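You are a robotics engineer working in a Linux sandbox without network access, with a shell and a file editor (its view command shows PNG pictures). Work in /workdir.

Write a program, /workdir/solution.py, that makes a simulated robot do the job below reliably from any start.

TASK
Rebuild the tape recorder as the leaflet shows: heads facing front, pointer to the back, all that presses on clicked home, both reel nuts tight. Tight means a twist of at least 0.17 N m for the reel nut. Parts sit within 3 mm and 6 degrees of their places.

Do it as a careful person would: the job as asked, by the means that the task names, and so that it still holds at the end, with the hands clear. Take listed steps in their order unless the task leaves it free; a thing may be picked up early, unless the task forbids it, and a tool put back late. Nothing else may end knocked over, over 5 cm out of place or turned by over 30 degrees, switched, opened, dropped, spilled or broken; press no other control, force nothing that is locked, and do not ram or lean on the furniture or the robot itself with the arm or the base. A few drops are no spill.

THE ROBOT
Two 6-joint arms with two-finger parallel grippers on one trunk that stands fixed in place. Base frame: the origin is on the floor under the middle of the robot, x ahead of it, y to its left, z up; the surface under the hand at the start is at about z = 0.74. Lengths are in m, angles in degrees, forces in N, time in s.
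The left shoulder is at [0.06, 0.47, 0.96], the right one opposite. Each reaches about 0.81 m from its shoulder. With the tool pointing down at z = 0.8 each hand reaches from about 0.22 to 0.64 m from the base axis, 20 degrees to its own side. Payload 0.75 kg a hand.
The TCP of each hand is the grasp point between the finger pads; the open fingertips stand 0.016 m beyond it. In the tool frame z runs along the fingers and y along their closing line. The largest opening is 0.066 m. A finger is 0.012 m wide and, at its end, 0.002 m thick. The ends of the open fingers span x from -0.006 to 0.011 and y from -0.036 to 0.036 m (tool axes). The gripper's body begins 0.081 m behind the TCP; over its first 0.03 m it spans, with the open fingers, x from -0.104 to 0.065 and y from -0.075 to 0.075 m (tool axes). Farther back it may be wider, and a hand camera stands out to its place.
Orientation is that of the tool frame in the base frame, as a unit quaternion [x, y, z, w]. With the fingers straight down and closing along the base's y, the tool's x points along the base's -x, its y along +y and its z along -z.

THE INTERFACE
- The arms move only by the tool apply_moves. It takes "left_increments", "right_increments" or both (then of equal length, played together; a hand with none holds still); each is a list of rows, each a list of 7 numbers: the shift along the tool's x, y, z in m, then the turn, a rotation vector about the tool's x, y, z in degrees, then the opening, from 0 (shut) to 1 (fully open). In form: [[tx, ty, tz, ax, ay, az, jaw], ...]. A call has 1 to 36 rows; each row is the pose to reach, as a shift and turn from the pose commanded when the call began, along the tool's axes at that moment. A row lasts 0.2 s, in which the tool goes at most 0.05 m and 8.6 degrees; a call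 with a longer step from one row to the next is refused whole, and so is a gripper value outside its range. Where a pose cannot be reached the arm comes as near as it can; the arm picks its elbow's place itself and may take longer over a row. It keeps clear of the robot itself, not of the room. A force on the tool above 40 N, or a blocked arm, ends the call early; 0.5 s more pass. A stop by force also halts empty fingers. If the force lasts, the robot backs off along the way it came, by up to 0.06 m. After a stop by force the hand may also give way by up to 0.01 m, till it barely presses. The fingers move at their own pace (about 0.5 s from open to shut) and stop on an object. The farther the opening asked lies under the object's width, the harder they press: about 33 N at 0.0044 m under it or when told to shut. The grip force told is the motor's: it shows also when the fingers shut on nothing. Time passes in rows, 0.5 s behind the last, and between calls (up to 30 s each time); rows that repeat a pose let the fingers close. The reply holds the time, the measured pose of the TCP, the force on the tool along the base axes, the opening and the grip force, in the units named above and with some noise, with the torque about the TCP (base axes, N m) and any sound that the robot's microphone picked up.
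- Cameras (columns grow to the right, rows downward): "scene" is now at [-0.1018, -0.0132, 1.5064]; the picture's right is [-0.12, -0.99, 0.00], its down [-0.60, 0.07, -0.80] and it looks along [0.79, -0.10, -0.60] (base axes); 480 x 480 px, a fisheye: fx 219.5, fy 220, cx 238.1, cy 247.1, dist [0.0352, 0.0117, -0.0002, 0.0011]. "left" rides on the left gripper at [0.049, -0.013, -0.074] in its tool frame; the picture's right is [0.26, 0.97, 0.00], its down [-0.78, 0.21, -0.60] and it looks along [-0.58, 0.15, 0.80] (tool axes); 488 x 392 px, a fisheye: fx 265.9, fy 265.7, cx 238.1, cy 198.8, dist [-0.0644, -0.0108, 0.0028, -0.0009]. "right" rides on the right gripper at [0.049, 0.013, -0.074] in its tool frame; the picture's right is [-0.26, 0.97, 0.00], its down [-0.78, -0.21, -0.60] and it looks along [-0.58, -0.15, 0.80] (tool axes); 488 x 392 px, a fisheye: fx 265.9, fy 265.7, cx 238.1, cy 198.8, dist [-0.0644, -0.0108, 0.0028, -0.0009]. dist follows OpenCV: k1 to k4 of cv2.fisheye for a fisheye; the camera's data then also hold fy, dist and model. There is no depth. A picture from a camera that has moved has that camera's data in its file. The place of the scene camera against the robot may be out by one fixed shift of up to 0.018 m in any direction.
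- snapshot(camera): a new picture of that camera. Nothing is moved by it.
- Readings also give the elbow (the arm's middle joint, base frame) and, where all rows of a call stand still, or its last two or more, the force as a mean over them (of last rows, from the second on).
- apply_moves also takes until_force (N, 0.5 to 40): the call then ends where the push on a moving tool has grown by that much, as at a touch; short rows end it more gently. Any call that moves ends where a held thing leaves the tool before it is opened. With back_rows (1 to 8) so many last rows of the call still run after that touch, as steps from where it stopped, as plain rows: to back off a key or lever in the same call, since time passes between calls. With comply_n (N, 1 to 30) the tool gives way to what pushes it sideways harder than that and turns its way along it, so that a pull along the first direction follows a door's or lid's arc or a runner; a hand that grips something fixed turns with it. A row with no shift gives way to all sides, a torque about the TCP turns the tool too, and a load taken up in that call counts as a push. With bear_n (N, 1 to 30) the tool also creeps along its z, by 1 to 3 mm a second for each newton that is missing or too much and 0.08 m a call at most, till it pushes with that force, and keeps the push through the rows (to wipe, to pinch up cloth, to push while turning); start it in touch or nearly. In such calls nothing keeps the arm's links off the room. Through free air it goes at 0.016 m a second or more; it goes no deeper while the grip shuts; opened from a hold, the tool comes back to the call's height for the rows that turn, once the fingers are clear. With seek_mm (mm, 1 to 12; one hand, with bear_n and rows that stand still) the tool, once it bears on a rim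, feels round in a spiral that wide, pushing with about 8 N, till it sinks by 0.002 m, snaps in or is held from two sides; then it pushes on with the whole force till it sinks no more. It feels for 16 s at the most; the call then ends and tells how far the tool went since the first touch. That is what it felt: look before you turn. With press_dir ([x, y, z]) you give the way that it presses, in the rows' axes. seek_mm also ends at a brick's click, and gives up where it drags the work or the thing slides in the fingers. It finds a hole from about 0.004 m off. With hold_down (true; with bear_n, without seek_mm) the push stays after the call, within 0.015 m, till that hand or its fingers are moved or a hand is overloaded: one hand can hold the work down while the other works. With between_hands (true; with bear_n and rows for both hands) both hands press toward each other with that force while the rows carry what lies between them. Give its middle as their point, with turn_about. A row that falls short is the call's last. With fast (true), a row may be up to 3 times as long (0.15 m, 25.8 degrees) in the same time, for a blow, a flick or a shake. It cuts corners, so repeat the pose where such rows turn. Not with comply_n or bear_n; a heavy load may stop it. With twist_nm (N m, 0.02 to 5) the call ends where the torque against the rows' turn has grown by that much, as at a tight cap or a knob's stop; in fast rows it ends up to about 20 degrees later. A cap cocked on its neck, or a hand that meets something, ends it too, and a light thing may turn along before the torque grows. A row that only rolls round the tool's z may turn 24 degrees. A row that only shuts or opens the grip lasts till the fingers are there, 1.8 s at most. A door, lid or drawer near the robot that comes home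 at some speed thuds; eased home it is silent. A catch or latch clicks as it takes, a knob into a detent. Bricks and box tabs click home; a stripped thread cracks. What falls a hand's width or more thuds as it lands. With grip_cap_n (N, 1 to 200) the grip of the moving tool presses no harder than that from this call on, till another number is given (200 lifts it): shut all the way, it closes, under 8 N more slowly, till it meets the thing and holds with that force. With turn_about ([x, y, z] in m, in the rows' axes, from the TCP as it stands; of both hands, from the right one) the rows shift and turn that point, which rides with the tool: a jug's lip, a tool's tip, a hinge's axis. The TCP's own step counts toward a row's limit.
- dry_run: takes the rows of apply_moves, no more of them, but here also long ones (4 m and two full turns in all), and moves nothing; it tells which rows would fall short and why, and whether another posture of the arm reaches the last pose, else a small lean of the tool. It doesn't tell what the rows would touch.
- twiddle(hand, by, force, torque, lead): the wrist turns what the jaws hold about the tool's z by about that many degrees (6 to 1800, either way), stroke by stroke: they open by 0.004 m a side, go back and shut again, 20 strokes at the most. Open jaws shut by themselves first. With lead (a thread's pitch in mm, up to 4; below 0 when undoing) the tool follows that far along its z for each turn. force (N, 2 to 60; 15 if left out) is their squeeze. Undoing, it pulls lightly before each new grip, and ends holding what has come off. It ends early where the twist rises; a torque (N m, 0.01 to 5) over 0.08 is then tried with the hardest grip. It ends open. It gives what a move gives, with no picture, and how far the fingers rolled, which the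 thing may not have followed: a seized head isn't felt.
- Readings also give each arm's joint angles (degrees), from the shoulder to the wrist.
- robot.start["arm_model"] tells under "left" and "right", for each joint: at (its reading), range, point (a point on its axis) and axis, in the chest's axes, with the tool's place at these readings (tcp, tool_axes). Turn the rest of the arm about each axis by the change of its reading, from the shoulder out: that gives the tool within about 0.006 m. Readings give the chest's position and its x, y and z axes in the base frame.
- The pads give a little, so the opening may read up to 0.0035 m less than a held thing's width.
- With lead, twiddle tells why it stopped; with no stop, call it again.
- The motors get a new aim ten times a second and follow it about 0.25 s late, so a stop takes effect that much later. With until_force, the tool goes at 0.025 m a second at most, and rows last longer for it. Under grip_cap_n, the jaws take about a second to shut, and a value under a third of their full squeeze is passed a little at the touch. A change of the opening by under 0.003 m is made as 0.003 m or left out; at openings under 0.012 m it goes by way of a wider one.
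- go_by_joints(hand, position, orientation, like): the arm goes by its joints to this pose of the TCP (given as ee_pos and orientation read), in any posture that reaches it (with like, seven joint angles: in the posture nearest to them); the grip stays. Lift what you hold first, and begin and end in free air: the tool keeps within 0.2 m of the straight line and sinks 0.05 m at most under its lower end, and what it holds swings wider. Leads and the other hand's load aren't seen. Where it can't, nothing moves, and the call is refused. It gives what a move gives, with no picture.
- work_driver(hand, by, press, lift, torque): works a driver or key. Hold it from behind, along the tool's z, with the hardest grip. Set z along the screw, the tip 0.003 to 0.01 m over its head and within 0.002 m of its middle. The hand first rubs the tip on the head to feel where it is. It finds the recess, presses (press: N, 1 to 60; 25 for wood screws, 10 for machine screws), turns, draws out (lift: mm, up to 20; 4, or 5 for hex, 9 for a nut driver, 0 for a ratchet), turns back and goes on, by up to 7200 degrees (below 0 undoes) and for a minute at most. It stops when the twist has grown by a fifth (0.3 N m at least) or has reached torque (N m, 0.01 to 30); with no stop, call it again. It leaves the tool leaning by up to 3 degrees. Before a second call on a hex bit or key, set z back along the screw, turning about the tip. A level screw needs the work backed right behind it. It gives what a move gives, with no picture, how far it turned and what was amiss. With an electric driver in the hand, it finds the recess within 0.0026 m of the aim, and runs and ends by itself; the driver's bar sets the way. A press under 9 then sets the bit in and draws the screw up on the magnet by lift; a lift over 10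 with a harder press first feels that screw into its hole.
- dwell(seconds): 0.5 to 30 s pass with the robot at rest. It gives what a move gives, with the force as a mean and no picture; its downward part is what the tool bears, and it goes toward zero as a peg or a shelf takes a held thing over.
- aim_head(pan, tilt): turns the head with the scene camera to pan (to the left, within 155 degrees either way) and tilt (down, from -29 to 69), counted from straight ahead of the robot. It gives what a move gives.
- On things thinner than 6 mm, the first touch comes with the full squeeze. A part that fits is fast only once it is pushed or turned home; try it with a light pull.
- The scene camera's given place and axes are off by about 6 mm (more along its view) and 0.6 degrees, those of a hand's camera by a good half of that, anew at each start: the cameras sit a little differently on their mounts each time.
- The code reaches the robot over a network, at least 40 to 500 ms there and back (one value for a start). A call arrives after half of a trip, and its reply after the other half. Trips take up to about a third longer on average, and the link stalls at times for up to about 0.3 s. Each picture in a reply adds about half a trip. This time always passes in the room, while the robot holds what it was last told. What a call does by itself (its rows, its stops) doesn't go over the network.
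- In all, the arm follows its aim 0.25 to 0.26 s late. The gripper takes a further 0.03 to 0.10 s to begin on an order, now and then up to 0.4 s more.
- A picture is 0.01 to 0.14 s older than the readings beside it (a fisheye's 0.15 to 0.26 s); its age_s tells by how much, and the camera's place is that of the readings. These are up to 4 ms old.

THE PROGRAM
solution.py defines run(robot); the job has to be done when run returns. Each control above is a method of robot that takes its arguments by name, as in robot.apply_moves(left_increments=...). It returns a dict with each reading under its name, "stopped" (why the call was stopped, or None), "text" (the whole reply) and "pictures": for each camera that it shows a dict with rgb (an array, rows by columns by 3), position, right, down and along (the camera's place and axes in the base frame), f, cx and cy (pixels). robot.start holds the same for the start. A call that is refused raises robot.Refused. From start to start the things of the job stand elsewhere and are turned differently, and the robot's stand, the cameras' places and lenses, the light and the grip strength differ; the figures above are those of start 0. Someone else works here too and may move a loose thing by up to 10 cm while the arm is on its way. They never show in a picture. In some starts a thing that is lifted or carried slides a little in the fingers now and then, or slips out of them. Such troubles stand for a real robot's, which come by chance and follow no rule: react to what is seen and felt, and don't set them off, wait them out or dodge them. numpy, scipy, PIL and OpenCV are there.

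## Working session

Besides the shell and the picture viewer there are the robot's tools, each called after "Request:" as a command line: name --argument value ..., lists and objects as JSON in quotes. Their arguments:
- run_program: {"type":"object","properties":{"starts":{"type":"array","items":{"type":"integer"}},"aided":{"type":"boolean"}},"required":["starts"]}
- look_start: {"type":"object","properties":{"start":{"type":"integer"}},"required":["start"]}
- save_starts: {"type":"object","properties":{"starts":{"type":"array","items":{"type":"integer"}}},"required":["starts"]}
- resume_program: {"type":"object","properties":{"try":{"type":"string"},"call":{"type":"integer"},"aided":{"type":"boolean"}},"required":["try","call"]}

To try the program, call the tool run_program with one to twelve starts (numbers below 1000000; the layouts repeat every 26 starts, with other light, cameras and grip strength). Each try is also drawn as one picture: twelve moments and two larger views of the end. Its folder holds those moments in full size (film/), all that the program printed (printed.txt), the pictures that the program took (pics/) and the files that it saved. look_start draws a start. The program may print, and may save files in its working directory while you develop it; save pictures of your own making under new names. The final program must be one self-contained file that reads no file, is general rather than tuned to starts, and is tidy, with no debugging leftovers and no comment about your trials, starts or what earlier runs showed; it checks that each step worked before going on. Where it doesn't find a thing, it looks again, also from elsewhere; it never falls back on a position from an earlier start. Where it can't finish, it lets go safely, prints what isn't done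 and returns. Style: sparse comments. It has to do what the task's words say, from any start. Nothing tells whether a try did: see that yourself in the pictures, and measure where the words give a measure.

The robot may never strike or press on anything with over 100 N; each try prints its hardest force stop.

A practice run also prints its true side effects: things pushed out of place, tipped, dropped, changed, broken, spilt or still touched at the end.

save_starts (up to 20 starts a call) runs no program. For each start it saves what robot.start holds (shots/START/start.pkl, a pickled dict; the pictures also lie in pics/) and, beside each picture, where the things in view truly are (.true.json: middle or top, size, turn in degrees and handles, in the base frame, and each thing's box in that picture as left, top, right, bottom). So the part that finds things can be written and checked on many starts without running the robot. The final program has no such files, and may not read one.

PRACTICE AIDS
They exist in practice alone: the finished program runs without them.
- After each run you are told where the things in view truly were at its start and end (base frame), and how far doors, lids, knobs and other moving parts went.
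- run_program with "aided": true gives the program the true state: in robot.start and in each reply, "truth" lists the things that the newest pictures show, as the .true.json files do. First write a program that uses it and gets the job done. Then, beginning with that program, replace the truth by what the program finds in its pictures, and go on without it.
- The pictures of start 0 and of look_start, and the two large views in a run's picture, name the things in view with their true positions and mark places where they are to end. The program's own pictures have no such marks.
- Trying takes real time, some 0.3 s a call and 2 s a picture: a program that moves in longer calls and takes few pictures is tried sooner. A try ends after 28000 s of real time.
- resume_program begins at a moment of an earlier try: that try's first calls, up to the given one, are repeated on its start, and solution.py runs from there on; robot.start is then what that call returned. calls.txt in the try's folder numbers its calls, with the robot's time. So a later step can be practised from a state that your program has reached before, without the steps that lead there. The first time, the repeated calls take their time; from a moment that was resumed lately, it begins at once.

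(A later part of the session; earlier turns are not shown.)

```bash
cd /workdir && cat src/geom.py src/solids.py src/models.py
```

```text
import time

import cv2
import numpy as np
from scipy import ndimage
from scipy.spatial.transform import Rotation

MM = 1e-3
DEG = np.pi / 180
X, Y, Z = np.eye(3)


# ---------------------------------------------------------------- poses

def unit(v):
    return v / np.maximum(np.linalg.norm(v, axis=-1, keepdims=True), 1e-12)


def wrap(a):
    return (a + np.pi) % (2 * np.pi) - np.pi


def turn(v):
    return cv2.Rodrigues(np.asarray(v, float))[0]


def turn_vector(R):
    return Rotation.from_matrix(R).as_rotvec()


def pose(p=(0, 0, 0), R=None):
    T = np.eye(4)
    T[:3, 3] = p
    if R is not None:
        T[:3, :3] = R
    return T


def inv(T):
    return pose(-T[:3, :3].T @ T[:3, 3], T[:3, :3].T)


def apply(T, p):
    return np.asarray(p) @ T[:3, :3].T + T[:3, 3]


def shifted(T, d):
    return pose(T[:3, 3] + d, T[:3, :3])


def nudged(T, d):
    """T shifted by d[:3] and turned about its own origin by d[3:], both in the outer axes."""
    return pose(T[:3, 3] + d[:3], turn(d[3:]) @ T[:3, :3])


def gap(A, B):
    """The nudge that takes A to B."""
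    return np.r_[B[:3, 3] - A[:3, 3], turn_vector(B[:3, :3] @ A[:3, :3].T)]


def angle(a, b):
    return np.arccos(np.clip(unit(a) @ unit(b), -1, 1))


# ---------------------------------------------------------------- shapes

class Solid:
    """A convex solid between two rings of points, given in mm."""

    def __init__(self, low, high, colour, top=None, shiny=False, trust=1.0):
        low, high = np.asarray(low, float) * MM, np.asarray(high, float) * MM
        n = len(low)
        i, j = np.arange(n), np.roll(np.arange(n), -1)
        self.points = np.vstack([low, high])
        self.middle = self.points.mean(0)
        self.radius = np.linalg.norm(self.points - self.middle, axis=1).max()
        normals = unit(np.vstack([np.cross(high[j] - low, high - low[j]) * 1e6,
                                  np.cross(low, low[j]).sum(0) * 1e6, np.cross(high, high[j]).sum(0) * 1e6]))
        centres = np.vstack([(low + low[j] + high + high[j]) / 4, low.mean(0), high.mean(0)])
        self.normals = normals * np.sign(((centres - self.middle) * normals).sum(1))[:, None]
        self.offsets = (self.normals * centres).sum(1)
        self.ends = np.vstack([np.c_[i, j], np.c_[i, j] + n, np.c_[j, j + n]])
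        self.faces = np.vstack([np.c_[i, i * 0 + n], np.c_[i, i * 0 + n + 1], np.c_[i, j]])
        self.sharp = (self.normals[self.faces[:, 0]] * self.normals[self.faces[:, 1]]).sum(1) < 0.85
        self.colours = np.array([colour] * (n + 1) + [colour if top is None else top], float)
        self.shiny, self.trust = shiny, trust


def ring(x, y, r, z, n, phase=0.0):
    a = phase + np.arange(n) * 2 * np.pi / n
    return np.c_[x + r * np.cos(a), y + r * np.sin(a), np.full(n, z)]


def round_bar(x, y, r, z0, z1, colour, r1=None, n=None, **kw):
    n = n or (16 if r < 5 else 24 if r < 15 else 48)
    k = 1 + (np.pi / n) ** 2 / 3
    return Solid(ring(x, y, r * k, z0, n), ring(x, y, (r1 or r) * k, z1, n), colour, **kw)


def prism(outline, z0, z1, colour, **kw):
    return Solid([(*p, z0) for p in outline], [(*p, z1) for p in outline], colour, **kw)


def box(x0, x1, y0, y1, z0, z1, colour, **kw):
    return prism([(x0, y0), (x1, y0), (x1, y1), (x0, y1)], z0, z1, colour, **kw)


def cast(origin, rays, placed):
    """Depth, colour, gloss and owner (index into placed, -1 for none) of what each ray meets first."""
    depth, owner = np.full(len(rays), np.inf), np.full(len(rays), -1)
    colour, shiny = np.zeros((len(rays), 3)), np.zeros(len(rays), bool)
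    for k, (solids, T) in enumerate(placed):
        o, d = (origin - T[:3, 3]) @ T[:3, :3], rays @ T[:3, :3]
        for s in solids:
            m = s.middle - o
            far = m @ m - s.radius ** 2
            near = np.flatnonzero(d @ m > np.sqrt(far)) if far > 0 else np.arange(len(d))
            if not len(near):
                continue
            rate = d[near] @ s.normals.T
            rate[np.abs(rate) < 1e-9] = 1e-9
            t = (s.offsets - s.normals @ o) / rate
            entry = np.where(rate < 0, t, -np.inf)
            face, t0 = entry.argmax(1), entry.max(1)
            hit = (t0 > 0) & (t0 < np.where(rate > 0, t, np.inf).min(1)) & (t0 < depth[near])
            near, face = near[hit], face[hit]
            depth[near], owner[near], shiny[near] = t0[hit], k, s.shiny
            colour[near] = s.colours[face] * (0.65 + 0.35 * np.maximum(s.normals[face] @ T[2, :3], -0.5))[:, None]
    return depth, colour, shiny, owner


# ---------------------------------------------------------------- pictures

class View:
    """One fisheye picture and the pose T of its camera (x right, y down, z along)."""

    def __init__(self, picture):
        self.image = cv2.GaussianBlur(picture['rgb'].astype(np.float32), (0, 0), 0.5)
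        self.f = np.array([picture['f'], picture['fy']])
        self.c = np.array([picture['cx'], picture['cy']])
        self.k = np.r_[np.asarray(picture['dist'])[::-1], 1.0]
        u, _, vt = np.linalg.svd(np.c_[picture['right'], picture['down'], picture['along']])
        self.T = pose(picture['position'], u @ vt)
        self.riders = []

    def project(self, points, T=None):
        T = self.T if T is None else T
        p = (points - T[:3, 3]) @ T[:3, :3]
        r = np.hypot(p[..., 0], p[..., 1]) + 1e-12
        t = np.arctan2(r, p[..., 2])
        d = np.where(t < 1.4, t * np.polyval(self.k, t * t), t * 5)
        return p[..., :2] * (d / r)[..., None] * self.f + self.c

    def rays(self, uv):
        m = (np.asarray(uv, float) - self.c) / self.f
        d = np.linalg.norm(m, axis=-1) + 1e-12
        table = np.linspace(0, 1.4, 700)
        t = np.interp(d, table * np.polyval(self.k, table ** 2), table)
        return np.concatenate([m * (np.sin(t) / d)[..., None], np.cos(t)[..., None]], -1) @ self.T[:3, :3].T

    def inside(self, uv, margin=3):
        h, w = self.image.shape[:2]
        u, v = uv[..., 0], uv[..., 1]
        return ((u > margin) & (u < w - 1 - margin) & (v > margin) & (v < h - 1 - margin)
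                & (np.linalg.norm(uv - self.c, axis=-1) < self.f[0] * LENS_CIRCLE - margin))

    def sample(self, uv):
        flat = np.asarray(uv, np.float32).reshape(-1, uv.shape[-2], 2)
        out = cv2.remap(self.image, flat[..., 0], flat[..., 1], cv2.INTER_LINEAR, borderMode=cv2.BORDER_REPLICATE)
        return out.reshape(*uv.shape[:-1], 3)

    def carried(self):
        """What rides with the camera, placed in the world."""
        return [(solids, self.T @ T) for solids, T in self.riders]


LENS_CIRCLE = 1.0


class Edges:
    """Points on the edges that some solids should show in a view, and the picture's edges near them."""

    def __init__(self, view, sought, others, reach, spacing=3.0):
        self.view = view
        eye = view.T[:3, 3]
        a, b, trust, source = [], [], [], []
        for k, (solids, T) in enumerate(sought):
            o = (eye - T[:3, 3]) @ T[:3, :3]
            for j, s in enumerate(solids):
                front = (s.normals @ o > s.offsets)[s.faces]
                shown = np.flatnonzero(((front[:, 0] != front[:, 1]) | (front[:, 0] & s.sharp)) & (s.trust > 0))
                ends = apply(T, s.points)[s.ends[shown]]
                a.append(ends[:, 0]), b.append(ends[:, 1]), trust.append(np.full(len(shown), s.trust))
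                source.append(np.c_[shown * 0 + k, shown * 0 + j, shown])
        a, b, trust, source = (np.concatenate(v) for v in (a, b, trust, source))
        along = unit(b - a)
        nearest = a + along * np.clip(((eye - a) * along).sum(1), 0, np.linalg.norm(b - a, axis=1))[:, None]
        pixels = np.linalg.norm(b - a, axis=1) / np.linalg.norm(nearest - eye, axis=1) * view.f[0]
        count = np.clip(np.ceil(pixels / spacing), 1, 400).astype(int)
        e = np.repeat(np.arange(len(a)), count)
        part = (np.arange(len(e)) - np.repeat(np.cumsum(count) - count, count) + 0.5) / count[e]
        points = a[e] + (b - a)[e] * part[:, None]
        uv = view.project(points)
        step = (view.project(points + along[e] * 1e-4) - uv) * 1e4 * (np.linalg.norm(b - a, axis=1) / count)[e, None]
        keep = view.inside(uv)
        e, part, points, uv, step = e[keep], part[keep], points[keep], uv[keep], step[keep]
        normal = unit(step[:, ::-1] * [1, -1])
        n = len(uv)
        rays = view.rays(np.vstack([uv, uv - 1.2 * normal, uv + 1.2 * normal]))
        depth, colour, shiny, owner = cast(eye, rays, sought + others)
        depth, shiny, owner = depth.reshape(3, n), shiny.reshape(3, n), owner.reshape(3, n)
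        distance = np.linalg.norm(points - eye, axis=1)
        change = colour[2 * n:] - colour[n:2 * n]
        vague = shiny[1:].any(0) | (owner[1:] < 0).any(0)
        hidden = (depth[0] < distance - 0.0012) | ((owner[1:] >= len(sought)) & (depth[1:] < distance - 0.01)).any(0)
        flush = np.abs(depth[1] - depth[2]) < 0.004 if np.isfinite(depth).all() else \
            np.abs(np.nan_to_num(depth[1], posinf=9) - np.nan_to_num(depth[2], posinf=9)) < 0.004
        contrast = np.linalg.norm(change, axis=1)
        keep = ~hidden & ((contrast > 12) | (vague & ~flush))
        self.points, self.uv, self.normal = points[keep], uv[keep], normal[keep]
        self.source, self.part = source[e][keep], part[keep]
        self.weight = (trust[e] * np.minimum(np.linalg.norm(step, axis=1) / 3, 1) * np.where(vague, 0.5, 1))[keep]
        self.change, self.vague = change[keep], vague[keep]
        self.search(reach)

    def search(self, reach):
        if not len(self.uv):
            self.offset = self.strength = np.zeros((0, 1))
            return
        s = np.arange(-reach - 2, reach + 3.0)
        line = self.uv[:, None] + s[:, None] * self.normal[:, None]
        side = self.normal[:, None, ::-1] * [0.8, -0.8]
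        profile = (self.view.sample(line) + self.view.sample(line + side) + self.view.sample(line - side)) / 3
        slope = (profile[:, 2:] - profile[:, :-2]) / 2
        r = np.where(self.vague[:, None], np.linalg.norm(slope, axis=2), (slope * unit(self.change)[:, None]).sum(2))
        before, peak, after = r[:, :-2], r[:, 1:-1], r[:, 2:]
        found = (peak > before) & (peak >= after) & (peak > 2.5) & self.view.inside(line[:, 2:-2], 2)
        self.offset = s[2:-2] + np.clip(0.5 * (after - before) / np.maximum(2 * peak - before - after, 1e-6), -1, 1)
        due = np.where(self.vague, 20, np.clip(0.2 * np.linalg.norm(self.change, axis=1), 6, 30))
        self.strength = np.where(found, np.minimum(peak / due[:, None], 1) ** 2, 0)

    def pull(self, moved, width):
        """For points moved along their normals: where the nearby picture edges lie, and how much they count."""
        w = self.strength * np.exp(-0.5 * ((self.offset - moved[:, None]) / width) ** 2)
        total = w.sum(1)
        return (w * self.offset).sum(1) / (total + 1e-9), self.weight * total / (total + 0.1)

    def support(self, width=1.0):
        """The weight of the edges that the picture bears out."""
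        return float(self.weight @ (self.strength * np.exp(-0.5 * (self.offset / width) ** 2)).max(1, initial=0))

    def slopes(self, pivot):
        """Pixels along the normal for a nudge of the points about the pivot."""
        g = np.stack([((self.view.project(self.points + 1e-5 * d) - self.uv) * self.normal).sum(1) for d in np.eye(3)], 1)
        return np.c_[g, np.cross(self.points - pivot, g)] * 1e5


def best_nudge(edge_sets, pivot, stiffness, home, widths):
    """The nudge about the pivot that lays the edges on the pictures, held toward `home` by `stiffness`."""
    slopes = [e.slopes(pivot) for e in edge_sets]
    d = np.zeros(6)
    for width in widths:
        H, g = stiffness.copy(), stiffness @ home
        for e, J in zip(edge_sets, slopes):
            aim, w = e.pull(J @ d, width)
            w = w / max(1.0, (width / 2) ** 2)
            H += J.T @ (J * w[:, None])
            g += J.T @ (w * aim)
        d = np.linalg.solve(H, g)
    return d, H


def spring(shift, twist, axes=np.eye(3)):
    """Stiffness for spreads in mm and degrees along the given axes."""
    K = np.zeros((6, 6))
    K[:3, :3] = axes @ np.diag(np.ones(3) / (np.asarray(shift) * MM) ** 2) @ axes.T
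    K[3:, 3:] = axes @ np.diag(np.ones(3) / (np.asarray(twist) * DEG) ** 2) @ axes.T
    return K


# ---------------------------------------------------------------- the bench, in mm

# The bench frame has its origin on the mat under the middle of the deck, x away from the robot.
DECK = 68.0
TABLE = -11.6
MAT = (-197.7, 138.0, -388.5, 388.5)
BLOCK = 9.7
HEAD_X, HEAD_Y = -49.0, (38.0, 8.0, -22.0)
COVER_AT = (-52.0, 8.0)
POSTS = ((-30.0, 116.0), (-30.0, -116.0), (-68.0, -80.0))
SHAFT = (-86.1, 112.0)
SPINDLES = ((52.2, 68.0), (52.2, -68.0))

BLACK, DARK, GREY, STEEL = (28, 27, 25), (50, 46, 45), (100, 93, 88), (150, 142, 128)
CREAM, WHITE, TEAL, BRASS = (238, 222, 182), (242, 236, 222), (72, 140, 135), (170, 130, 40)
RED, BLUE = (210, 60, 50), (80, 110, 195)


def recorder():
    d = DECK
    s = [box(-110, 110, -140, 140, d - 1, d, CREAM), box(-115, 115, -145, 145, 3, d - 1, DARK, trust=0),
         box(-63.9, -39.5, -35.2, 51.1, d, d + BLOCK, (135, 132, 116)),
         box(-106, -80.3, -16.5, 32.5, d, d + 4.5, DARK), box(-103.3, -83, -14.1, 30.1, d + 4.5, d + 4.8, WHITE),
         round_bar(-49.4, -80, 5.8, d, d + 5.8, DARK), round_bar(-49.4, -80, 2.6, d, d + 27.7, STEEL, shiny=True),
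         Solid(ring(*SHAFT, 7.1, d, 6), ring(*SHAFT, 7.1, d + 2.9, 6), BRASS, shiny=True),
         round_bar(*SHAFT, 2.9, d, d + 12.6, BRASS, shiny=True)]
    for y, colour in zip(HEAD_Y, ((75, 68, 62), RED, BLUE)):
        s += [round_bar(HEAD_X, y + k, 1.6, d + BLOCK, d + BLOCK + 0.03, BLACK) for k in (-4.5, 4.5)]
        s.append(box(-69.9, -66.1, y - 8, y + 8, d, d + 0.03, colour))
    steps = [(p, 3.8, 23, 2.9, 35.2) for p in SPINDLES] + [(p, 5.8, 12.2, 2.9, 33.9) for p in POSTS]
    steps += [((COVER_AT[0], COVER_AT[1] + k), 4.7, 18.7, 2.4, 26.9) for k in (-52.1, 52.1)]
    for p, r0, z0, r1, z1 in steps:
        s += [round_bar(*p, r0, d, d + z0, STEEL, shiny=True), round_bar(*p, r1, d + z0, d + z1, STEEL, shiny=True)]
    return s + [round_bar(*p, 9.9, d, d + 0.8, DARK) for p in SPINDLES]


BENCH = recorder() + [
    box(*MAT, TABLE, 0, (150, 130, 100), top=TEAL), box(-228, 500, -700, 700, -40, TABLE, (178, 166, 156), trust=0),
    box(-195.2, -178.9, -42.3, 42.3, 0, 0.05, WHITE), box(-66.3, -42.1, 238.5, 343, 0, 9.6, WHITE, trust=0.3)]


def finger(s):
    """The finger on the tool's side s, with the gripper shut."""
    def section(z, x0, x1, y0, y1):
        return [(x0, s * y0, z), (x1, s * y0, z), (x1, s * y1, z), (x0, s * y1, z)]
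    tip, waist = section(16, -0.65, 9.24, -0.11, 1.67), section(-37.9, -20.31, 19.7, 5.4, 25.72)
    lobe = [ring(17.96, -49.5, 9.88, s * y, 20)[:, [0, 2, 1]] for y in (7.3, 26.58)]
    return [Solid(tip, waist, BLACK), Solid(waist, section(-55.9, -26.88, 21, 7.24, 27.7), BLACK),
            Solid(*lobe, BLACK, trust=0.5),
            Solid(section(-55.9, -26, 25, 8, 27), section(-85, -26, 25, 9, 27), BLACK, trust=0)]


FINGERS = (finger(1), finger(-1))
JAW = 0.066


def fingers(opening):
    return [(FINGERS[0], pose([0, opening / 2, 0])), (FINGERS[1], pose([0, -opening / 2, 0]))]


RUBBER, GOLD = (85, 75, 72), (220, 185, 90)


def spot(r, z, colour):
    return round_bar(0, 0, r, z - 0.03, z + 0.03, colour)


def head(colour):
    bulge = prism([(-8.6 - 3.5 * (1 - t * t), 7.5 * t) for t in np.linspace(-1, 1, 7)], 0.7, 16.5, STEEL, shiny=True)
    pins = [round_bar(0, y, 1.2, -9, 0, GOLD, n=8, trust=0.5) for y in (-4.5, 4.5)]
    return [box(-8.6, 6.1, -7.7, 7.7, 0, 17.6, colour), bulge] + pins


def reel(colour, shiny):
    def sector(r0, r1, a0, a1, z):
        return prism([(r * np.cos(a), r * np.sin(a)) for r, a in ((r0, a0), (r1, a0), (r1, a1), (r0, a1))], z, z + 0.6, colour)
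    s = [round_bar(0, 0, 21.9, 0, 10.5, colour, n=32, shiny=shiny), spot(5.3, 10.5, BLACK)]
    for z in (0, 9.9):
        s += [sector(44.3, 51.1, a * DEG, (a + 12) * DEG, z) for a in range(0, 360, 12)]
        s += [sector(20, 47, (a - 17.6) * DEG, (a + 17.6) * DEG, z) for a in (0, 120, 240)]
    return s if shiny else s + [round_bar(0, 0, 28, 0.6, 9.9, (150, 100, 60), n=32)]


SHAPES = {
    'black head': head((60, 56, 55)), 'red head': head(RED), 'blue head': head(BLUE),
    'cover': [box(-18.7, 18.7, -62, 62, 13, 15, DARK, top=RUBBER), box(-18.7, -16.7, -62, 62, 0, 13, DARK),
              box(16.7, 18.7, -62, 62, 0, 13, DARK), box(-3.1, 3.1, -56, 56, 15, 15.3, WHITE)],
    'pinch roller': [round_bar(0, 0, 13, 0, 13.7, DARK, top=RUBBER), round_bar(0, 0, 6.5, -0.03, 13.73, GOLD),
                     round_bar(0, 0, 3.7, -0.06, 13.76, BLACK)],
    'guide roller': [round_bar(0, 0, 9.75, 0, 13.8, STEEL, shiny=True), round_bar(0, 0, 3.6, -0.03, 13.83, BLACK)],
    'cap': [round_bar(0, 0, 7.35, 0, 9.9, CREAM), spot(3, 0, GREY)],
    'knob': [round_bar(0, 0, 14, 0, 1.8, DARK), round_bar(0, 0, 10.8, 1.8, 17.1, DARK), spot(3.3, 0, BLACK)],
    'platform': [round_bar(0, 0, 26.1, 0, 10, STEEL, shiny=True), round_bar(0, 0, 25.7, 10, 12.3, DARK, top=RUBBER),
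                 spot(4.25, 12.3, BLACK)],
    'red reel': reel((200, 50, 40), False), 'silver reel': reel(STEEL, True),
    'nut': [round_bar(0, 0, 12.2, 4.2, 13.9, DARK, top=RUBBER), round_bar(0, 0, 7.5, 0, 4.2, DARK, trust=0.3),
            spot(3.25, 13.9, (10, 10, 10))]}
```

```bash
cd /workdir && cat src/arm.py src/locate.py src/dev.py
```

```text
# ---------------------------------------------------------------- arms

UPPER_ARM, ELBOW_KINK, FOREARM, HAND = np.hypot(0.3, 0.06), np.arctan2(0.06, 0.3), 0.3, 0.1997
STIFFNESS = np.array([60, 170, 230, 25, 50, 20.0])
JOINT_LOW = np.array([-170, -95, 30, -168, 16, -168]) * DEG
JOINT_HIGH = np.array([170, 66, 160, 168, 120, 168]) * DEG


def about_z(a):
    return np.array([[np.cos(a), -np.sin(a), 0], [np.sin(a), np.cos(a), 0], [0, 0, 1]])


def about_y(a):
    return np.array([[np.cos(a), 0, np.sin(a)], [0, 1, 0], [-np.sin(a), 0, np.cos(a)]])


def slopes_of(function, x):
    """How the pose function(x) is nudged by each entry of x."""
    T = function(x)
    return np.stack([gap(T, function(x + 1e-5 * e)) for e in np.eye(len(x))], 1) * 1e5


class Arm:
    """One arm: its readings, its calibration against the bench and the slack of its joints."""

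    def __init__(self, robot, name, bench):
        self.robot, self.name, self.side = robot, name, 1 if name == 'left' else -1
        self.shoulder = np.array(robot.start['arm_model'][name]['point'][1]) + robot.start['chest position']
        self.base = inv(bench)
        # Six joint offsets, then a nudge of the whole arm about its shoulder.
        self.errors = np.zeros(12)
        self.doubt = np.diag(np.r_[np.array([1.5, 1.5, 1.5, 4, 4, 4]) * DEG, np.array([20, 20, 8]) * MM,
                                   np.array([0.3, 0.3, 1.5]) * DEG] ** 2)
        self.drift = np.zeros(6)
        self.jaw, self.held = 1.0, None
        self.read(robot.start)
        self.forget_aim(0.4)
        self.told_mount = inv(self.chain(self.q)) @ View(robot.start['pictures'][name]).T
        self.mount = self.told_mount.copy()

    def chain(self, q, links=False):
        """The tool in the base frame, as the motors tell it."""
        swing = about_z(-self.side * q[0])
        elbow = self.shoulder + swing @ about_y(q[1] + ELBOW_KINK)[:, 2] * UPPER_ARM
        fore = swing @ about_y(q[1] + q[2])
        wrist = elbow + fore[:, 2] * FOREARM
        R = fore @ about_z(-self.side * q[3]) @ about_y(q[4]) @ about_z(-self.side * q[5])
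        return (elbow, wrist) if links else pose(wrist + R[:, 2] * HAND, R)

    def stand(self, errors):
        return self.base @ nudged(pose(self.shoulder), errors[6:]) @ pose(-self.shoulder)

    def place(self, q, errors=None):
        """The tool on the bench at joint readings q."""
        errors = self.errors if errors is None else errors
        return self.stand(errors) @ self.chain(q + errors[:6])

    @property
    def tool(self):
        return nudged(self.place(self.q), self.drift)

    def joints(self, tools):
        """Joint readings that put the tool at these poses; nan where they are out of reach."""
        return wrap(self.unchain(inv(self.stand(self.errors)) @ np.asarray(tools)) - self.errors[:6])

    def unchain(self, T):
        R = T[..., :3, :3]
        d = T[..., :3, 3] - R[..., 2] * HAND - self.shoulder
        heading, flat = np.arctan2(d[..., 1], d[..., 0]), np.hypot(d[..., 0], d[..., 1])
        c = ((d * d).sum(-1) - UPPER_ARM ** 2 - FOREARM ** 2) / (2 * UPPER_ARM * FOREARM)
        bend = np.arccos(np.where(np.abs(c) < 1, c, np.nan))
        lift = np.arctan2(flat, d[..., 2]) - np.arctan2(FOREARM * np.sin(bend), UPPER_ARM + FOREARM * np.cos(bend))
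        ch, sh, cp, sp = np.cos(heading), np.sin(heading), np.cos(lift + bend), np.sin(lift + bend)
        M = np.stack([np.stack([ch * cp, sh * cp, -sp], -1), np.stack([-sh, ch, 0 * ch], -1),
                      np.stack([ch * sp, sh * sp, cp], -1)], -2) @ R
        return np.stack([-self.side * heading, lift - ELBOW_KINK, bend + ELBOW_KINK,
                      -self.side * np.arctan2(M[..., 1, 2], M[..., 0, 2]), np.arccos(np.clip(M[..., 2, 2], -1, 1)),
                      -self.side * np.arctan2(M[..., 2, 1], -M[..., 2, 0])], -1)

    def reaches(self, tools):
        q = self.joints(tools)
        return ((q > JOINT_LOW) & (q < JOINT_HIGH)).all(-1)

    def match(self, q, T):
        """Sharpen the rounded joint readings q with the finer tool reading T."""
        J = slopes_of(self.chain, q) * np.repeat([1 / 0.05 / MM, 1 / 0.04 / DEG], 3)[:, None]
        miss = gap(self.chain(q), T) * np.repeat([1 / 0.05 / MM, 1 / 0.04 / DEG], 3)
        return q + np.linalg.solve(J.T @ J + np.eye(6) / (0.3 * DEG) ** 2, J.T @ miss)

    def read(self, reply):
        n = self.name
        T = pose(reply[n + '_ee_pos'], Rotation.from_quat(reply[n + '_orientation']).as_matrix())
        self.q = self.match(np.array(reply[n + '_joint angles'])[[0, 1, 3, 4, 5, 6]] * DEG, T)
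        self.opening, self.squeeze = reply[n + '_opening'], reply[n + '_gripper_force']
        self.force = self.base[:3, :3] @ reply.get(n + '_mean force', reply[n + '_wrist_force'])
        self.torque = self.base[:3, :3] @ reply[n + '_torque']
        self.reply = reply

    def sag(self, q):
        """What the command must add to joint angles q to hold the arm's weight."""
        out = about_z(-self.side * q[0])[:, 0]
        upper, fore, hand = np.diff([self.shoulder, *self.chain(q, True), self.chain(q)[:3, 3]], axis=0) @ out
        return np.array([0, -3.1 * (upper + fore + 0.45 * hand), -1.75 * (fore + 0.45 * hand), 0, -0.8 * hand, 0]) * DEG

    def command(self, q, lead=0, push=np.zeros(3)):
        """The pose to command so that the joints slide to q the way of `lead` and the tool pushes with a force."""
        sag = self.sag(q)
        slack = np.array([0.25, 0.2 - 0.35 * sag[1] / DEG, 0.4, 0.12, 0.08, 0.28]) * DEG
        give = slopes_of(self.chain, q)[:3].T @ (push @ self.base[:3, :3]) / STIFFNESS if push.any() else 0
        return self.chain(q + sag + lead * slack + give)

    def forget_aim(self, doubt=1.0):
        """The commanded pose isn't told: guess it from the pose and the force."""
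        self.aim, self.aim_doubt = self.command(self.q, push=-self.force), np.full(6, (doubt * DEG) ** 2)

    def send(self, aims, jaws, **options):
        """Command these tool poses (base frame); steps that are too long are divided."""
        path, last = [], self.aim
        for T, jaw in zip(aims, jaws):
            d = gap(last, T)
            n = int(max(np.linalg.norm(d[:3]) / 0.047, np.linalg.norm(d[3:]) / (8.2 * DEG))) + 1
            path += [(nudged(last, d * (i + 1) / n), jaw) for i in range(n)]
            last = T
        for i in range(0, len(path), 36):
            steps = [(inv(self.aim) @ T, jaw) for T, jaw in path[i:i + 36]]
            rows = [[*S[:3, 3], *(turn_vector(S[:3, :3]) / DEG), jaw] for S, jaw in steps]
            self.read(self.robot.apply_moves(**{self.name + '_increments': np.round(rows, 6).tolist()}, **options))
            self.aim, self.jaw = path[i:i + 36][-1]
            if self.reply['stopped'] or 'out of reach' in self.reply['text'] or 'bear_n' in options:
                self.forget_aim()
                return False
        return True

    def follow(self, path, jaw=None, rest=1, free=True, push=np.zeros(3), **options):
        """Go through these joint readings, leading each joint by its slack."""
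        aims, mark, lead = [], self.q.copy(), np.zeros(6)
        for q in path:
            moves = np.abs(q - mark) > 0.08 * DEG
            lead, mark = np.where(moves, np.sign(q - mark), lead), np.where(moves, q, mark)
            aims.append(self.command(q, lead, push))
        aims += aims[-1:] * rest
        before = self.q
        done = self.send(aims, [self.jaw if jaw is None else jaw] * len(aims), **options)
        if done and free:
            miss = path[-1] - self.q
            self.aim_doubt += (0.03 * DEG + 0.004 * np.abs(self.q - before).max()) ** 2
            gain = np.where((lead != 0) | (np.abs(miss) > 0.3 * DEG), self.aim_doubt / (self.aim_doubt + (0.18 * DEG) ** 2), 0)
            self.aim_doubt = self.aim_doubt * (1 - gain) + (gain * np.maximum(np.abs(miss) - 0.35 * DEG, 0) / 2) ** 2
            self.aim = nudged(self.aim, -slopes_of(self.chain, self.q) @ (gain * miss))
        return done

    def line(self, T, step=0.025):
        """Joint readings along the straight way to T, slowing down toward its end."""
        start = self.tool
        d = gap(start, T)
        n = int(max(np.linalg.norm(d[:3]) / step, np.linalg.norm(d[3:]) / (7 * DEG))) + 1
        parts = np.arange(1, n + 1) / n
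        if np.linalg.norm(d[:3]) / n > 0.008:
            parts = np.r_[parts[:-1], 1 - 0.3 / n, 1]
        return self.joints([nudged(nudged(start, d * p), -self.drift) for p in parts])

    def go(self, T, step=0.025, **options):
        path = self.line(T, step)
        if np.isnan(path).any():
            raise Trouble('%s hand cannot reach' % self.name)
        return self.follow(path, **options)

    def picture(self):
        view = View(self.robot.snapshot(camera=self.name)['pictures'][self.name])
        self.q = self.match(self.q, view.T @ inv(self.told_mount))
        return self.placed(view)

    def placed(self, view):
        view.T = self.tool @ self.mount
        view.riders = [(solids, inv(self.mount) @ T) for solids, T in fingers(self.opening)]
        return view

    def find_mount(self, view):
        """The camera sits a little differently each time: find its place from the fingers' outline."""
        view.T = self.mount
        for reach, widths in ((30, (18, 12)), (20, (10, 7)), (12, (6, 4)), (6, (3, 2)), (4, (1.5, 1))):
            edges = Edges(view, fingers(self.opening), [], reach)
            d, _ = best_nudge([edges], view.T[:3, 3], spring(3, 0.25), -gap(view.T, self.told_mount), widths)
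            view.T = nudged(view.T, -d)
        self.mount = view.T

    def expected(self):
        """The camera's pose by the joints, its slopes by the calibration and how sure it is."""
        def camera(errors):
            return self.place(self.q, errors) @ self.mount
        J = slopes_of(camera, self.errors)
        return camera(self.errors), J, J @ self.doubt @ J.T + np.linalg.inv(spring(0.9, 0.22))

    def learn(self, camera, gained):
        """Take in a camera pose fitted under the expected one; `gained` is the picture's share of the stiffness."""
        guess, J, spread = self.expected()
        gain = self.doubt @ J.T @ np.linalg.inv(spread)
        self.errors = self.errors + gain @ gap(guess, camera)
        self.doubt = self.doubt - gain @ (spread - np.linalg.inv(np.linalg.inv(spread) + gained)) @ gain.T
        self.doubt += np.diag(np.r_[np.full(6, 0.01 * DEG), np.full(3, 0.05 * MM), np.zeros(3)] ** 2)
        self.drift = gap(self.place(self.q), camera @ inv(self.mount))


class Trouble(Exception):
    """A step did not work as planned."""


# ---------------------------------------------------------------- finding the bench

def mat_colour(rgb):
    """From 0 to 1: how much a colour is that of the teal mat."""
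    r, g, b = np.moveaxis(rgb + 12, -1, 0)
    return np.clip((np.minimum(g, b * 1.12) / r - 1.12) / 0.2, 0, 1)


def mat_samples(eye, hiders=()):
    """Points in and round the mat, with +1 where the eye should see the mat and -1 where not."""
    x, y = np.meshgrid(np.arange(-0.25, 0.2, 0.012), np.arange(-0.45, 0.45, 0.012))
    points = np.c_[x.ravel(), y.ravel(), np.zeros(x.size)]
    rays = unit(points - eye)
    on_mat = mat_colour(cast(eye, rays, [(BENCH, np.eye(4))])[1]) > 0.5
    free = cast(eye, rays, list(hiders))[3] < 0
    return points[free], np.where(on_mat, 1.0, -1.0)[free]


def mat_agreement(view, teal, points, signs, cameras):
    scores = []
    for T in cameras:
        uv = view.project(points, T)
        seen = view.inside(uv)
        u, v = uv[seen].round().astype(int).T
        scores.append(teal[v, u] @ signs[seen])
    return np.array(scores)


def find_bench(view):
    """The bench frame in the base frame, roughly, from the scene camera."""
    teal = cv2.GaussianBlur(mat_colour(view.image), (0, 0), 1.5) - 0.3
    best = np.array([0.5, 0.0, 0.0])
    for span, n in (((0.2, 0.3, 0.0), (11, 15, 1)), ((0.04, 0.04, 0.3), (5, 5, 9)), ((0.02, 0.02, 0.06), (7, 7, 7))):
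        grid = np.stack(np.meshgrid(*[np.linspace(-s, s, k) for s, k in zip(span, n)]), -1).reshape(-1, 3) + best
        frames = [pose([x, y, 0.751], about_z(a)) for x, y, a in np.vstack([best, grid])]
        points, signs = mat_samples((inv(frames[0]) @ view.T)[:3, 3])
        best = grid[mat_agreement(view, teal, points, signs, [inv(F) @ view.T for F in frames[1:]]).argmax()]
    return pose([*best[:2], 0.751], about_z(best[2]))


def rough_camera(view):
    """Turn a camera that is several degrees off until the mat lies where it should."""
    h, w = view.image.shape[:2]
    uv = np.stack(np.meshgrid(np.arange(0, w, 4), np.arange(0, h, 4)), -1)
    free = cast(view.T[:3, 3], view.rays(uv.reshape(-1, 2)), view.carried())[3].reshape(uv.shape[:2]) < 0
    teal = cv2.GaussianBlur(mat_colour(view.image) - 0.4, (0, 0), 2) * cv2.resize(free.astype(np.float32), (w, h))
    points, signs = mat_samples(view.T[:3, 3])
    for span in (7.5, 2.5):
        steps = np.linspace(-span, span, 7) * DEG
        turns = np.stack(np.meshgrid(steps, steps, steps), -1).reshape(-1, 3)
        cameras = [nudged(view.T, np.r_[0, 0, 0, t]) for t in turns]
        view.T = cameras[mat_agreement(view, teal, points, signs, cameras).argmax()]


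def fit_camera(view, guess, spread, known, others, reach):
    """Move the camera until the bench and the known parts lie on the picture. Gives the stiffness and the support."""
    stiffness = np.linalg.inv(spread)
    while True:
        edges = Edges(view, [(BENCH, np.eye(4))] + known, others + view.carried(), reach)
        d, H = best_nudge([edges], view.T[:3, 3], stiffness, -gap(view.T, guess), reach * np.array([0.5, 0.35, 0.25]))
        edges.offset = edges.offset - (edges.slopes(view.T[:3, 3]) @ d)[:, None]
        view.T = nudged(view.T, -d)
        if reach <= 4:
            view.edges = edges
            return H - stiffness, edges.support() / max(edges.weight.sum(), 20)
        reach = max(4, int(reach * 0.55))


def locate(arm, view, known=(), others=()):
    """Fix the camera's place from the picture and let the arm learn from it."""
    guess, _, spread = arm.expected()
    unsure = np.sqrt(np.trace(spread[3:, 3:])) * view.f[0]
    before = view.T
    for wide in (unsure > 8, True):
        view.T = before
        if wide:
            rough_camera(view)
        reach = 24 if wide else int(np.clip(3 * unsure, 7, 24))
        gained, support = fit_camera(view, guess, spread, list(known), list(others), reach)
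        if support > 0.5:
            arm.learn(view.T, gained)
            return support
    view.T = before
    return 0.0


# ---- development logging wrapper ----
import pickle as _pickle, time as _time, traceback as _tb, sys as _sys


class _Logged:
    def __init__(self, robot):
        self._r = robot
        self.start = robot.start
        self.Refused = robot.Refused
        self._f = open('log.pkl', 'wb')
        self.n = 0
        self.truth = robot.start.get('truth')
        self.note('start', {}, robot.start)

    def note(self, name, kw, res):
        _pickle.dump((self.n, name, kw, res), self._f)
        self._f.flush()

    def keep(self, state):
        class P(_pickle.Pickler):
            def persistent_id(s, o): return 'robot' if o is self else None
        import io
        b = io.BytesIO(); P(b).dump({k: [vars(a) for a in v] if k == 'arms' else v for k, v in state.items()})
        open('keep_%d.pkl' % self.n, 'wb').write(b.getvalue())

    def back(self, path):
        class U(_pickle.Unpickler):
            def persistent_load(s, i): return self
        state = U(open(path, 'rb')).load()
        arms = []
        for d in state['arms']:
            a = Arm.__new__(Arm); vars(a).update(d); arms.append(a)
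        state['arms'] = arms
        return state

    def __getattr__(self, name):
        def call(**kw):
            try:
                res = getattr(self._r, name)(**kw)
            except self.Refused as e:
                self.note('refused ' + name, kw, str(e))
                raise
            self.n += 1
            if isinstance(res, dict) and res.get('truth'): self.truth = res['truth']
            self.note(name, kw, res)
            return res
        return call


_run = run


def run(robot):
    global DEV
    DEV = _Logged(robot)
    out, _sys.stdout = _sys.stdout, open('out.txt', 'w', buffering=1)
    t0, c0 = _time.time(), _time.process_time()
    try:
        _run(DEV)
    except Exception:
        _tb.print_exc(file=_sys.stdout)
        print(_tb.format_exc()[-600:], file=out)
    _sys.stdout = out
    print('real %.0f cpu %.0f calls %d' % (_time.time() - t0, _time.process_time() - c0, DEV.n))
```

```bash
cd /workdir && cat exp/common.py exp/e5.py util.py lib.py
```

```text
np.set_printoptions(precision=2, suppress=True, linewidth=200)
U6 = np.repeat([MM, DEG], 3)

def axes(heading, lean=0.0):
    return about_z(heading) @ about_y(-lean) @ np.diag([-1.0, 1, -1])

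def swing(arm, T, **kw):
    q = arm.joints(nudged(T, -arm.drift))
    if np.isnan(q).any(): raise Trouble('reach')
    n = int(np.abs(q - arm.q).max() / (4 * DEG)) + 2
    s = np.arange(1, n + 1) / n
    s = s * s * (3 - 2 * s)
    return arm.follow(arm.q + (q - arm.q) * s[:, None], **kw)

def hop(arm, T, height=0.17):
    now = arm.tool
    if now[2, 3] < height: arm.go(shifted(now, Z * (height - now[2, 3])), rest=0)
    if T[2, 3] < height:
        swing(arm, shifted(T, Z * (height - T[2, 3])), rest=0); arm.go(T)
    else: swing(arm, T)

def look(arm, label='', known=()):
    v = arm.picture(); T0 = v.T.copy(); s = locate(arm, v, known)
    print(DEV.n, label, arm.name, 'sup %.2f' % s, 'corr', gap(T0, v.T) / U6, 'drift', arm.drift / U6)
    DEV.note('view', {'label': label}, dict(T=v.T, tool=arm.tool, mount=arm.mount, q=arm.q, opening=arm.opening, support=s, guess=T0, spread=arm.expected()[2]))
    return v

def setup(robot):
    B = find_bench(View(robot.start['pictures']['scene']))
    arms = [Arm(robot, h, B) for h in ('left', 'right')]
    for a in arms:
        v = View(robot.start['pictures'][a.name]); a.find_mount(v); a.placed(v); print(a.name, locate(a, v))
    return arms

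def bearing(arm, p):
    d = p - apply(arm.stand(arm.errors), arm.shoulder)
    return np.arctan2(d[1], d[0])

O = np.array([0.4765, 0.125, 0.7513])
I4 = np.eye(4)

def settle(arm, T, tol=0.4, tries=5):
    out = []
    for i in range(tries):
        m = gap(T, arm.tool) / U6
        out.append('%.1f' % np.linalg.norm(m[:3]))
        if np.linalg.norm(m[:3]) < tol: break
        arm.go(T)
    print('  settle', out, gap(T, arm.tool) / U6)

def fit_part(view, solids, T, K, others, reach=10):
    home = T
    while True:
        e = Edges(view, [(solids, T)], others + view.carried(), reach, 2.0)
        d, H = best_nudge([e], T[:3, 3], K, gap(T, home), reach * np.array([0.5, 0.35, 0.25]))
        T = nudged(T, d)
        if reach <= 3: break
        reach = max(3, int(reach * 0.6))
    e = Edges(view, [(solids, T)], others + view.carried(), 3, 2.0)
    return T, e.support() / max(e.weight.sum(), 1)

def say(arm, label=''):
    r = arm.reply
    tail = r['text'].split('head pan, tilt')[1].split('\n', 1)[1:]
    print(DEV.n, label, 'tool', arm.tool[:3, 3] / MM, 'F', arm.force, 'open %.1f sq %.0f' % (arm.opening / MM, arm.squeeze), '|', ' '.join(tail).replace('\n', ' / '))

def truth(view_or_reply, name, near=None):
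    t = [k for k in view_or_reply if name in k['name']]
    if near is not None: t.sort(key=lambda k: np.linalg.norm(np.array(k['centre']) - O - near))
    return t[0] if t else None

def last_truth():
    return DEV.truth

def grip(arm, jaw, **kw):
    arm.send([arm.aim] * 3, [jaw] * 3, **kw)

def mode():
    import os
    return int(os.getcwd().split('start')[-1]) // 26

def find(name, near):
    t = truth(DEV.truth, name, np.array(near) - O)
    return np.array([*(np.array(t['centre']) - O)[:2], 0]), t['yaw'] * DEG

def show(name, near):
    t = truth(DEV.truth, name, near)
    print('   truth', t and ((np.array(t['centre']) - O) / MM, t['yaw'], t['tilt']))

def pick(a, name, p, heading, depth, width, lean=0, yaw=0, off=(0, 0, 0), clear=0.014, rel=False):
    P = pose(p, about_z(yaw))
    def grasp(P):
        Rm = axes(heading, lean)
        if rel: Rm = P[:3, :3] @ Rm
        return pose(apply(P, off) + Z * depth - Rm @ [0.004, 0, 0.016], Rm)
    a.jaw = min(1, (width + clear) / JAW)
    hop(a, shifted(grasp(P), Z * 0.03), 0.14); v = look(a, 'pre ' + name)
    P, s = fit_part(v, SHAPES[name], P, spring((3, 3, .1), (.1, .1, 5)), [(BENCH, I4)])
    print(' part', P[:3, 3] / MM, '%.2f' % s)
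    G = grasp(P)
    settle(a, shifted(G, Z * .02), 1.0, 3)
    a.go(G, step=0.008, free=False); say(a, 'at'); print('  miss', gap(G, a.tool) / U6)
    grip(a, 0); say(a, 'shut')
    H = inv(a.tool) @ P
    if not any(off): H[1, 3] = 0
    a.go(shifted(a.tool, Z * 0.03), step=0.008, free=False); a.go(shifted(a.tool, Z * 0.04)); say(a, 'up')
    return H

def held(a, name, H, label, K=None):
    v = a.picture(); v.riders.append((SHAPES[name], inv(a.mount) @ H)); T0 = v.T.copy()
    s0 = locate(a, v); v.riders.pop()
    P, s = fit_part(v, SHAPES[name], a.tool @ H, spring((1.5, .5, .7), (2, 4, 2), a.tool[:3, :3]) if K is None else K, [(BENCH, I4)], 8)
    H1 = inv(a.tool) @ P
    print(DEV.n, label, 'sup %.2f' % s0, 'corr', gap(T0, v.T) / U6, 'held', gap(H, H1) / U6, '%.2f' % s)
    DEV.note('view', {'label': label}, dict(T=v.T, tool=a.tool, mount=a.mount, q=a.q, opening=a.opening, part=P, name=name))
    return H1

def aim_for(H, seat, z, heading=None, yaw=0, off=(0, 0)):
    if heading is not None:
        T = inv(H); yaw = heading - np.arctan2(-T[1, 0], -T[0, 0])
    return pose(np.array(seat) * MM + np.r_[off, z] * MM, about_z(yaw)) @ inv(H)

def rel(a, H, seat): return (a.tool @ H)[:3, 3] / MM - seat

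def seek(a, H, seat, f, mm, n=3):
    t = a.reply['t']
    a.send([a.aim] * n, [a.jaw] * n, bear_n=f, seek_mm=mm, press_dir=list(-a.aim[2, :3])); say(a, 'seek %s %.1fs' % (rel(a, H, seat), a.reply['t'] - t))

def push(a, H, seat, f, n=3):
    a.follow([a.q], push=-Z * f, free=False, rest=n); say(a, 'push %d %s' % (f, rel(a, H, seat)))

def over(a, name, H, seat, top, **k):
    hop(a, aim_for(H, seat, top + 10, **k), 0.16)
    H = held(a, name, H, 'over ' + name)
    settle(a, aim_for(H, seat, top + 3, **k), 0.8, 4)
    return H

def back(a, H, seat, top, **k):
    a.follow([a.q], free=False); say(a, 'relax %s' % rel(a, H, seat))
    T = a.tool; a.go(shifted(T, Z * (top + 5 - rel(a, H, seat)[2]) * MM), step=0.006); say(a, 'back %s' % rel(a, H, seat))

def leave(a, name, tname, seat):
    a.follow([a.q], free=False); grip(a, min(1, (a.opening + 0.007) / JAW)); say(a, 'open')
    a.go(shifted(a.tool, Z * 0.04), step=0.008); say(a, 'away'); look(a, 'after ' + name); show(tname, np.array(seat) * MM)

def thumb(a, p, heading, forces):
    Rm = axes(heading); T = pose(np.array(p) * MM - Rm @ [0.004, 0, 0.016], Rm); a.jaw = 0
    a.go(shifted(T, Z * 0.02)); settle(a, shifted(T, Z * .003), 0.8, 3)
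    for f in forces:
        a.follow([a.joints(T)], push=-Z * f, free=False, rest=3); say(a, 'thumb %d %s' % (f, gap(T, a.tool)[:3] / MM))
    a.follow([a.q], free=False); a.jaw = .5; a.go(shifted(a.tool, Z * 0.04))

def run(robot):
    global ARMS
    ARMS = L, R = setup(robot)
    a, m = L, mode()
    hop(R, pose([-0.2, -0.45, 0.3], axes(0)))
    for p, h, l in [((-0.08, 0.05, 0.18), -30, 0), ((-0.1, 0.2, 0.2), -60, -10)]:
        T = pose(p, axes(h * DEG, l * DEG)); hop(L, T); print(' miss', gap(T, a.tool) / U6); look(L, 'cal')
    if m == 0:
        H = pick(a, 'guide roller', [-0.151, 0.001, 0], 0, 0.004, 0.019)
        seat, top, k = np.array([*POSTS[0], DECK + 12.2]), 21.7, dict(heading=-20 * DEG)
        H = over(a, 'guide roller', H, seat, top, **k)
        for off in ((0, 0), (0, 0), (0.7, 0), (0, 0.7), (-0.7, 0), (0, -.7), (1.4, 0), (0, 1.4)):
            a.go(aim_for(H, seat, top + 2, off=off, **k)); p0 = rel(a, H, seat)
            a.go(aim_for(H, seat, top - 5, off=off, **k), step=0.003, free=False); say(a, 'peck %s %s' % (p0, rel(a, H, seat)))
            a.go(aim_for(H, seat, top + 4, off=off, **k), step=0.004)
        for off in ((1.5, 0), (0, 2), (-3, 0)):
            settle(a, aim_for(H, seat, top + 1.5, off=off, **k), 1, 2); print(rel(a, H, seat)); seek(a, H, seat, 10, 4)
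            if off[0] > -3: back(a, H, seat, top)
        held(a, 'guide roller', H, 'in'); leave(a, 'guide roller', 'guide', seat)
        H = pick(a, 'cap', [-0.166, -0.111, 0], 0, 0.003, 0.015)
        seat, top = np.array([*POSTS[0], DECK + 26.5]), 7.4
        H = over(a, 'cap', H, seat, top, **k); seek(a, H, seat, 10, 3); push(a, H, seat, 15); push(a, H, seat, 20)
        held(a, 'cap', H, 'in'); leave(a, 'cap', 'cap', seat)
        thumb(a, seat + [0, 0, 10], -20 * DEG, (10, 18, 26, 32)); look(a); show('cap', seat * MM)
    if m == 1:
        for name, tn, y, i, hd in (('red head', 'red rec', 0.2525, 1, 0), ('blue head', 'blue', 0.3285, 2, -90)):
            H = pick(a, name, [-0.0516, y, 0.0096], hd * DEG, 0.007, 0.016 if hd == 0 else .02, rel=True, off=(-.0012 if hd == 0 else -.003, 0, 0), clear=.01)
            seat, top = np.array([HEAD_X, HEAD_Y[i], DECK + BLOCK]), 9
            H = over(a, name, H, seat, top); seek(a, H, seat, 10, 3); held(a, name, H, 'in'); show(tn, seat * MM)
            push(a, H, seat, 14); push(a, H, seat, 19)
            held(a, name, H, 'in'); leave(a, name, tn, seat)
            thumb(a, seat + [-1, 0, 17.6], hd * DEG, (10, 18, 26, 32)); look(a); show(tn, seat * MM)
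    if m == 2:
        H = pick(a, 'cover', [-0.186, 0.160, 0], 0, 0.004, 0.038, yaw=-11 * DEG) if False else pick(a, 'cover', [-0.186, 0.160, 0], -90 * DEG, 0.005, 0.038, yaw=-11 * DEG, rel=True)
        seat, top = np.array([*COVER_AT, DECK + 18.7]), 8.2
        H = over(a, 'cover', H, seat, top); seek(a, H, seat, 10, 3); held(a, 'cover', H, 'in'); show('cover', seat * MM)
        push(a, H, seat, 14); push(a, H, seat, 19); held(a, 'cover', H, 'in'); leave(a, 'cover', 'cover', seat)
        thumb(a, seat + [0, 0, 15], 0, (10, 18, 26, 32)); look(a); show('cover', seat * MM)
        H = pick(a, 'guide roller', [-0.151, 0.001, 0], 0, 0.004, 0.019)
    if m == 3:
        H = pick(a, 'platform', [0.1257, 0.2026, 0], 20 * DEG, 0.004, 0.052, lean=12 * DEG)
        seat, top, k = np.array([*SPINDLES[0], DECK + 0.8]), 34.4, dict(heading=-30 * DEG)
        H = over(a, 'platform', H, seat, top, **k); seek(a, H, seat, 10, 3); seek(a, H, seat, 10, 3); held(a, 'platform', H, 'in'); show('platform', seat * MM)
        push(a, H, seat, 14); push(a, H, seat, 19); leave(a, 'platform', 'platform', seat)
        H = pick(a, 'red reel', [0.0655, 0.318, 0.009], 180 * DEG, 0.002, 0.056, yaw=(100 - 120 + 30 + 90 + 60) * DEG - 60 * DEG, rel=True) if False else None
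        H = pick(a, 'red reel', [0.0655, 0.318, 0.009], -120 * DEG, 0.002, 0.056, yaw=100 * DEG, rel=True)
        seat, top = np.array([*SPINDLES[0], DECK + 13]), 22.2
        H = over(a, 'red reel', H, seat, top, **k); seek(a, H, seat, 10, 3); held(a, 'red reel', H, 'in'); show('red tape', seat * MM)
        leave(a, 'red reel', 'red tape', seat)
import pickle, glob, numpy as np, cv2
def rundir(n): return glob.glob('/workdir/runs/%03d_*' % n)[0] if isinstance(n,int) else '/workdir/runs/%03d_start%d' % n
def load(n):
    out=[]
    with open(rundir(n)+'/log.pkl','rb') as f:
        while True:
            try: out.append(pickle.load(f))
            except EOFError: break
    return out
def mont(ims, cols, out, sc=1, labels=None):
    L=[]
    for i,a in enumerate(ims):
        if sc!=1: a=cv2.resize(a,None,fx=sc,fy=sc,interpolation=cv2.INTER_CUBIC if sc>1 else cv2.INTER_AREA)
        a=np.ascontiguousarray(a).copy()
        if labels is not None: cv2.putText(a,str(labels[i]),(3,14),0,0.5,(255,255,0),1)
        L.append(a)
    H=max(a.shape[0] for a in L);W=max(a.shape[1] for a in L)
    rows=(len(L)+cols-1)//cols
    M=np.zeros((rows*H,cols*W,3),np.uint8)
    for i,a in enumerate(L): M[i//cols*H:i//cols*H+a.shape[0],i%cols*W:i%cols*W+a.shape[1]]=a
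    cv2.imwrite(out,M[...,::-1])
import re
for _f in ['geom','solids','models','arm','locate']: exec(open(f'/workdir/src/{_f}.py').read())
from util import *
np.set_printoptions(precision=2,suppress=True,linewidth=200)
def draw(view, edge_sets, sc=2, roi=None):
    im=cv2.resize(np.clip(view.image,0,255).astype(np.uint8),None,fx=sc,fy=sc,interpolation=cv2.INTER_CUBIC)
    for e in edge_sets:
        ok=(e.strength*np.exp(-.5*e.offset**2)).max(1,initial=0)
        for p,o in zip(e.uv,ok):
            q=(p+.5)*sc-.5
            cv2.circle(im,(int(q[0]*16),int(q[1]*16)),12,(0,255,0) if o>.4 else (255,0,255),-1,cv2.LINE_AA,4)
    if roi is not None:
        x,y,r=roi; im=cv2.getRectSubPix(im,(int(2*r*sc),int(2*r*sc)),(float(x*sc),float(y*sc)))
    return im[::-1,::-1]
def render(view, placed):
    h,w=view.image.shape[:2]
    uv=np.stack(np.meshgrid(np.arange(w),np.arange(h)),-1).reshape(-1,2)
    return cast(view.T[:3,3],view.rays(uv),placed)[1].reshape(h,w,3).clip(0,255).astype(np.uint8)
def views(run):
    out={};last=None
    for n,name,kw,res in load(run):
        if isinstance(res,dict) and 't' in res: last=res
        if isinstance(res,dict):
            for c,p in res.get('pictures',{}).items():
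                v=View(p);v.name=c;v.read=last;v.T0=v.T.copy();v.truth=res.get('truth');v.n=n
                if c!='scene': v.tool=pose(last[c+'_ee_pos'],Rotation.from_quat(last[c+'_orientation']).as_matrix());v.open=last[c+'_opening']
                out[n if n else c]=v
    return out
def noted(run):
    """views with the notes the program made"""
    out=[];v=None;last=None
    for n,name,kw,res in load(run):
        if isinstance(res,dict) and 't' in res: last=res
        if name=='snapshot':
            c=kw['camera'];v=View(res['pictures'][c]);v.name=c;v.n=n;v.truth=res.get('truth');v.read=last;v.T0=v.T.copy()
        if name=='view':
            v.label=kw['label'];v.info=res;v.T=res['T'].copy()
            if 'mount' in res: v.riders=[(s,inv(res['mount'])@T) for s,T in fingers(res['opening'])]
            out.append(v)
    return out
def u8(v): return np.clip(v.image,0,255).astype(np.uint8)
def crop(v,p,r,size=240,im=None,gamma=1):
    uv=v.project(np.asarray(p,float)); rp=r/np.linalg.norm(p-v.T[:3,3])*v.f[0]
    s=size/(2*rp); M=np.array([[-s,0,size/2+s*uv[0]],[0,-s,size/2+s*uv[1]]])
    out=cv2.warpAffine(u8(v) if im is None else im,M,(size,size),flags=cv2.INTER_CUBIC)
    return (255*(out/255.)**gamma).astype(np.uint8),M
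```

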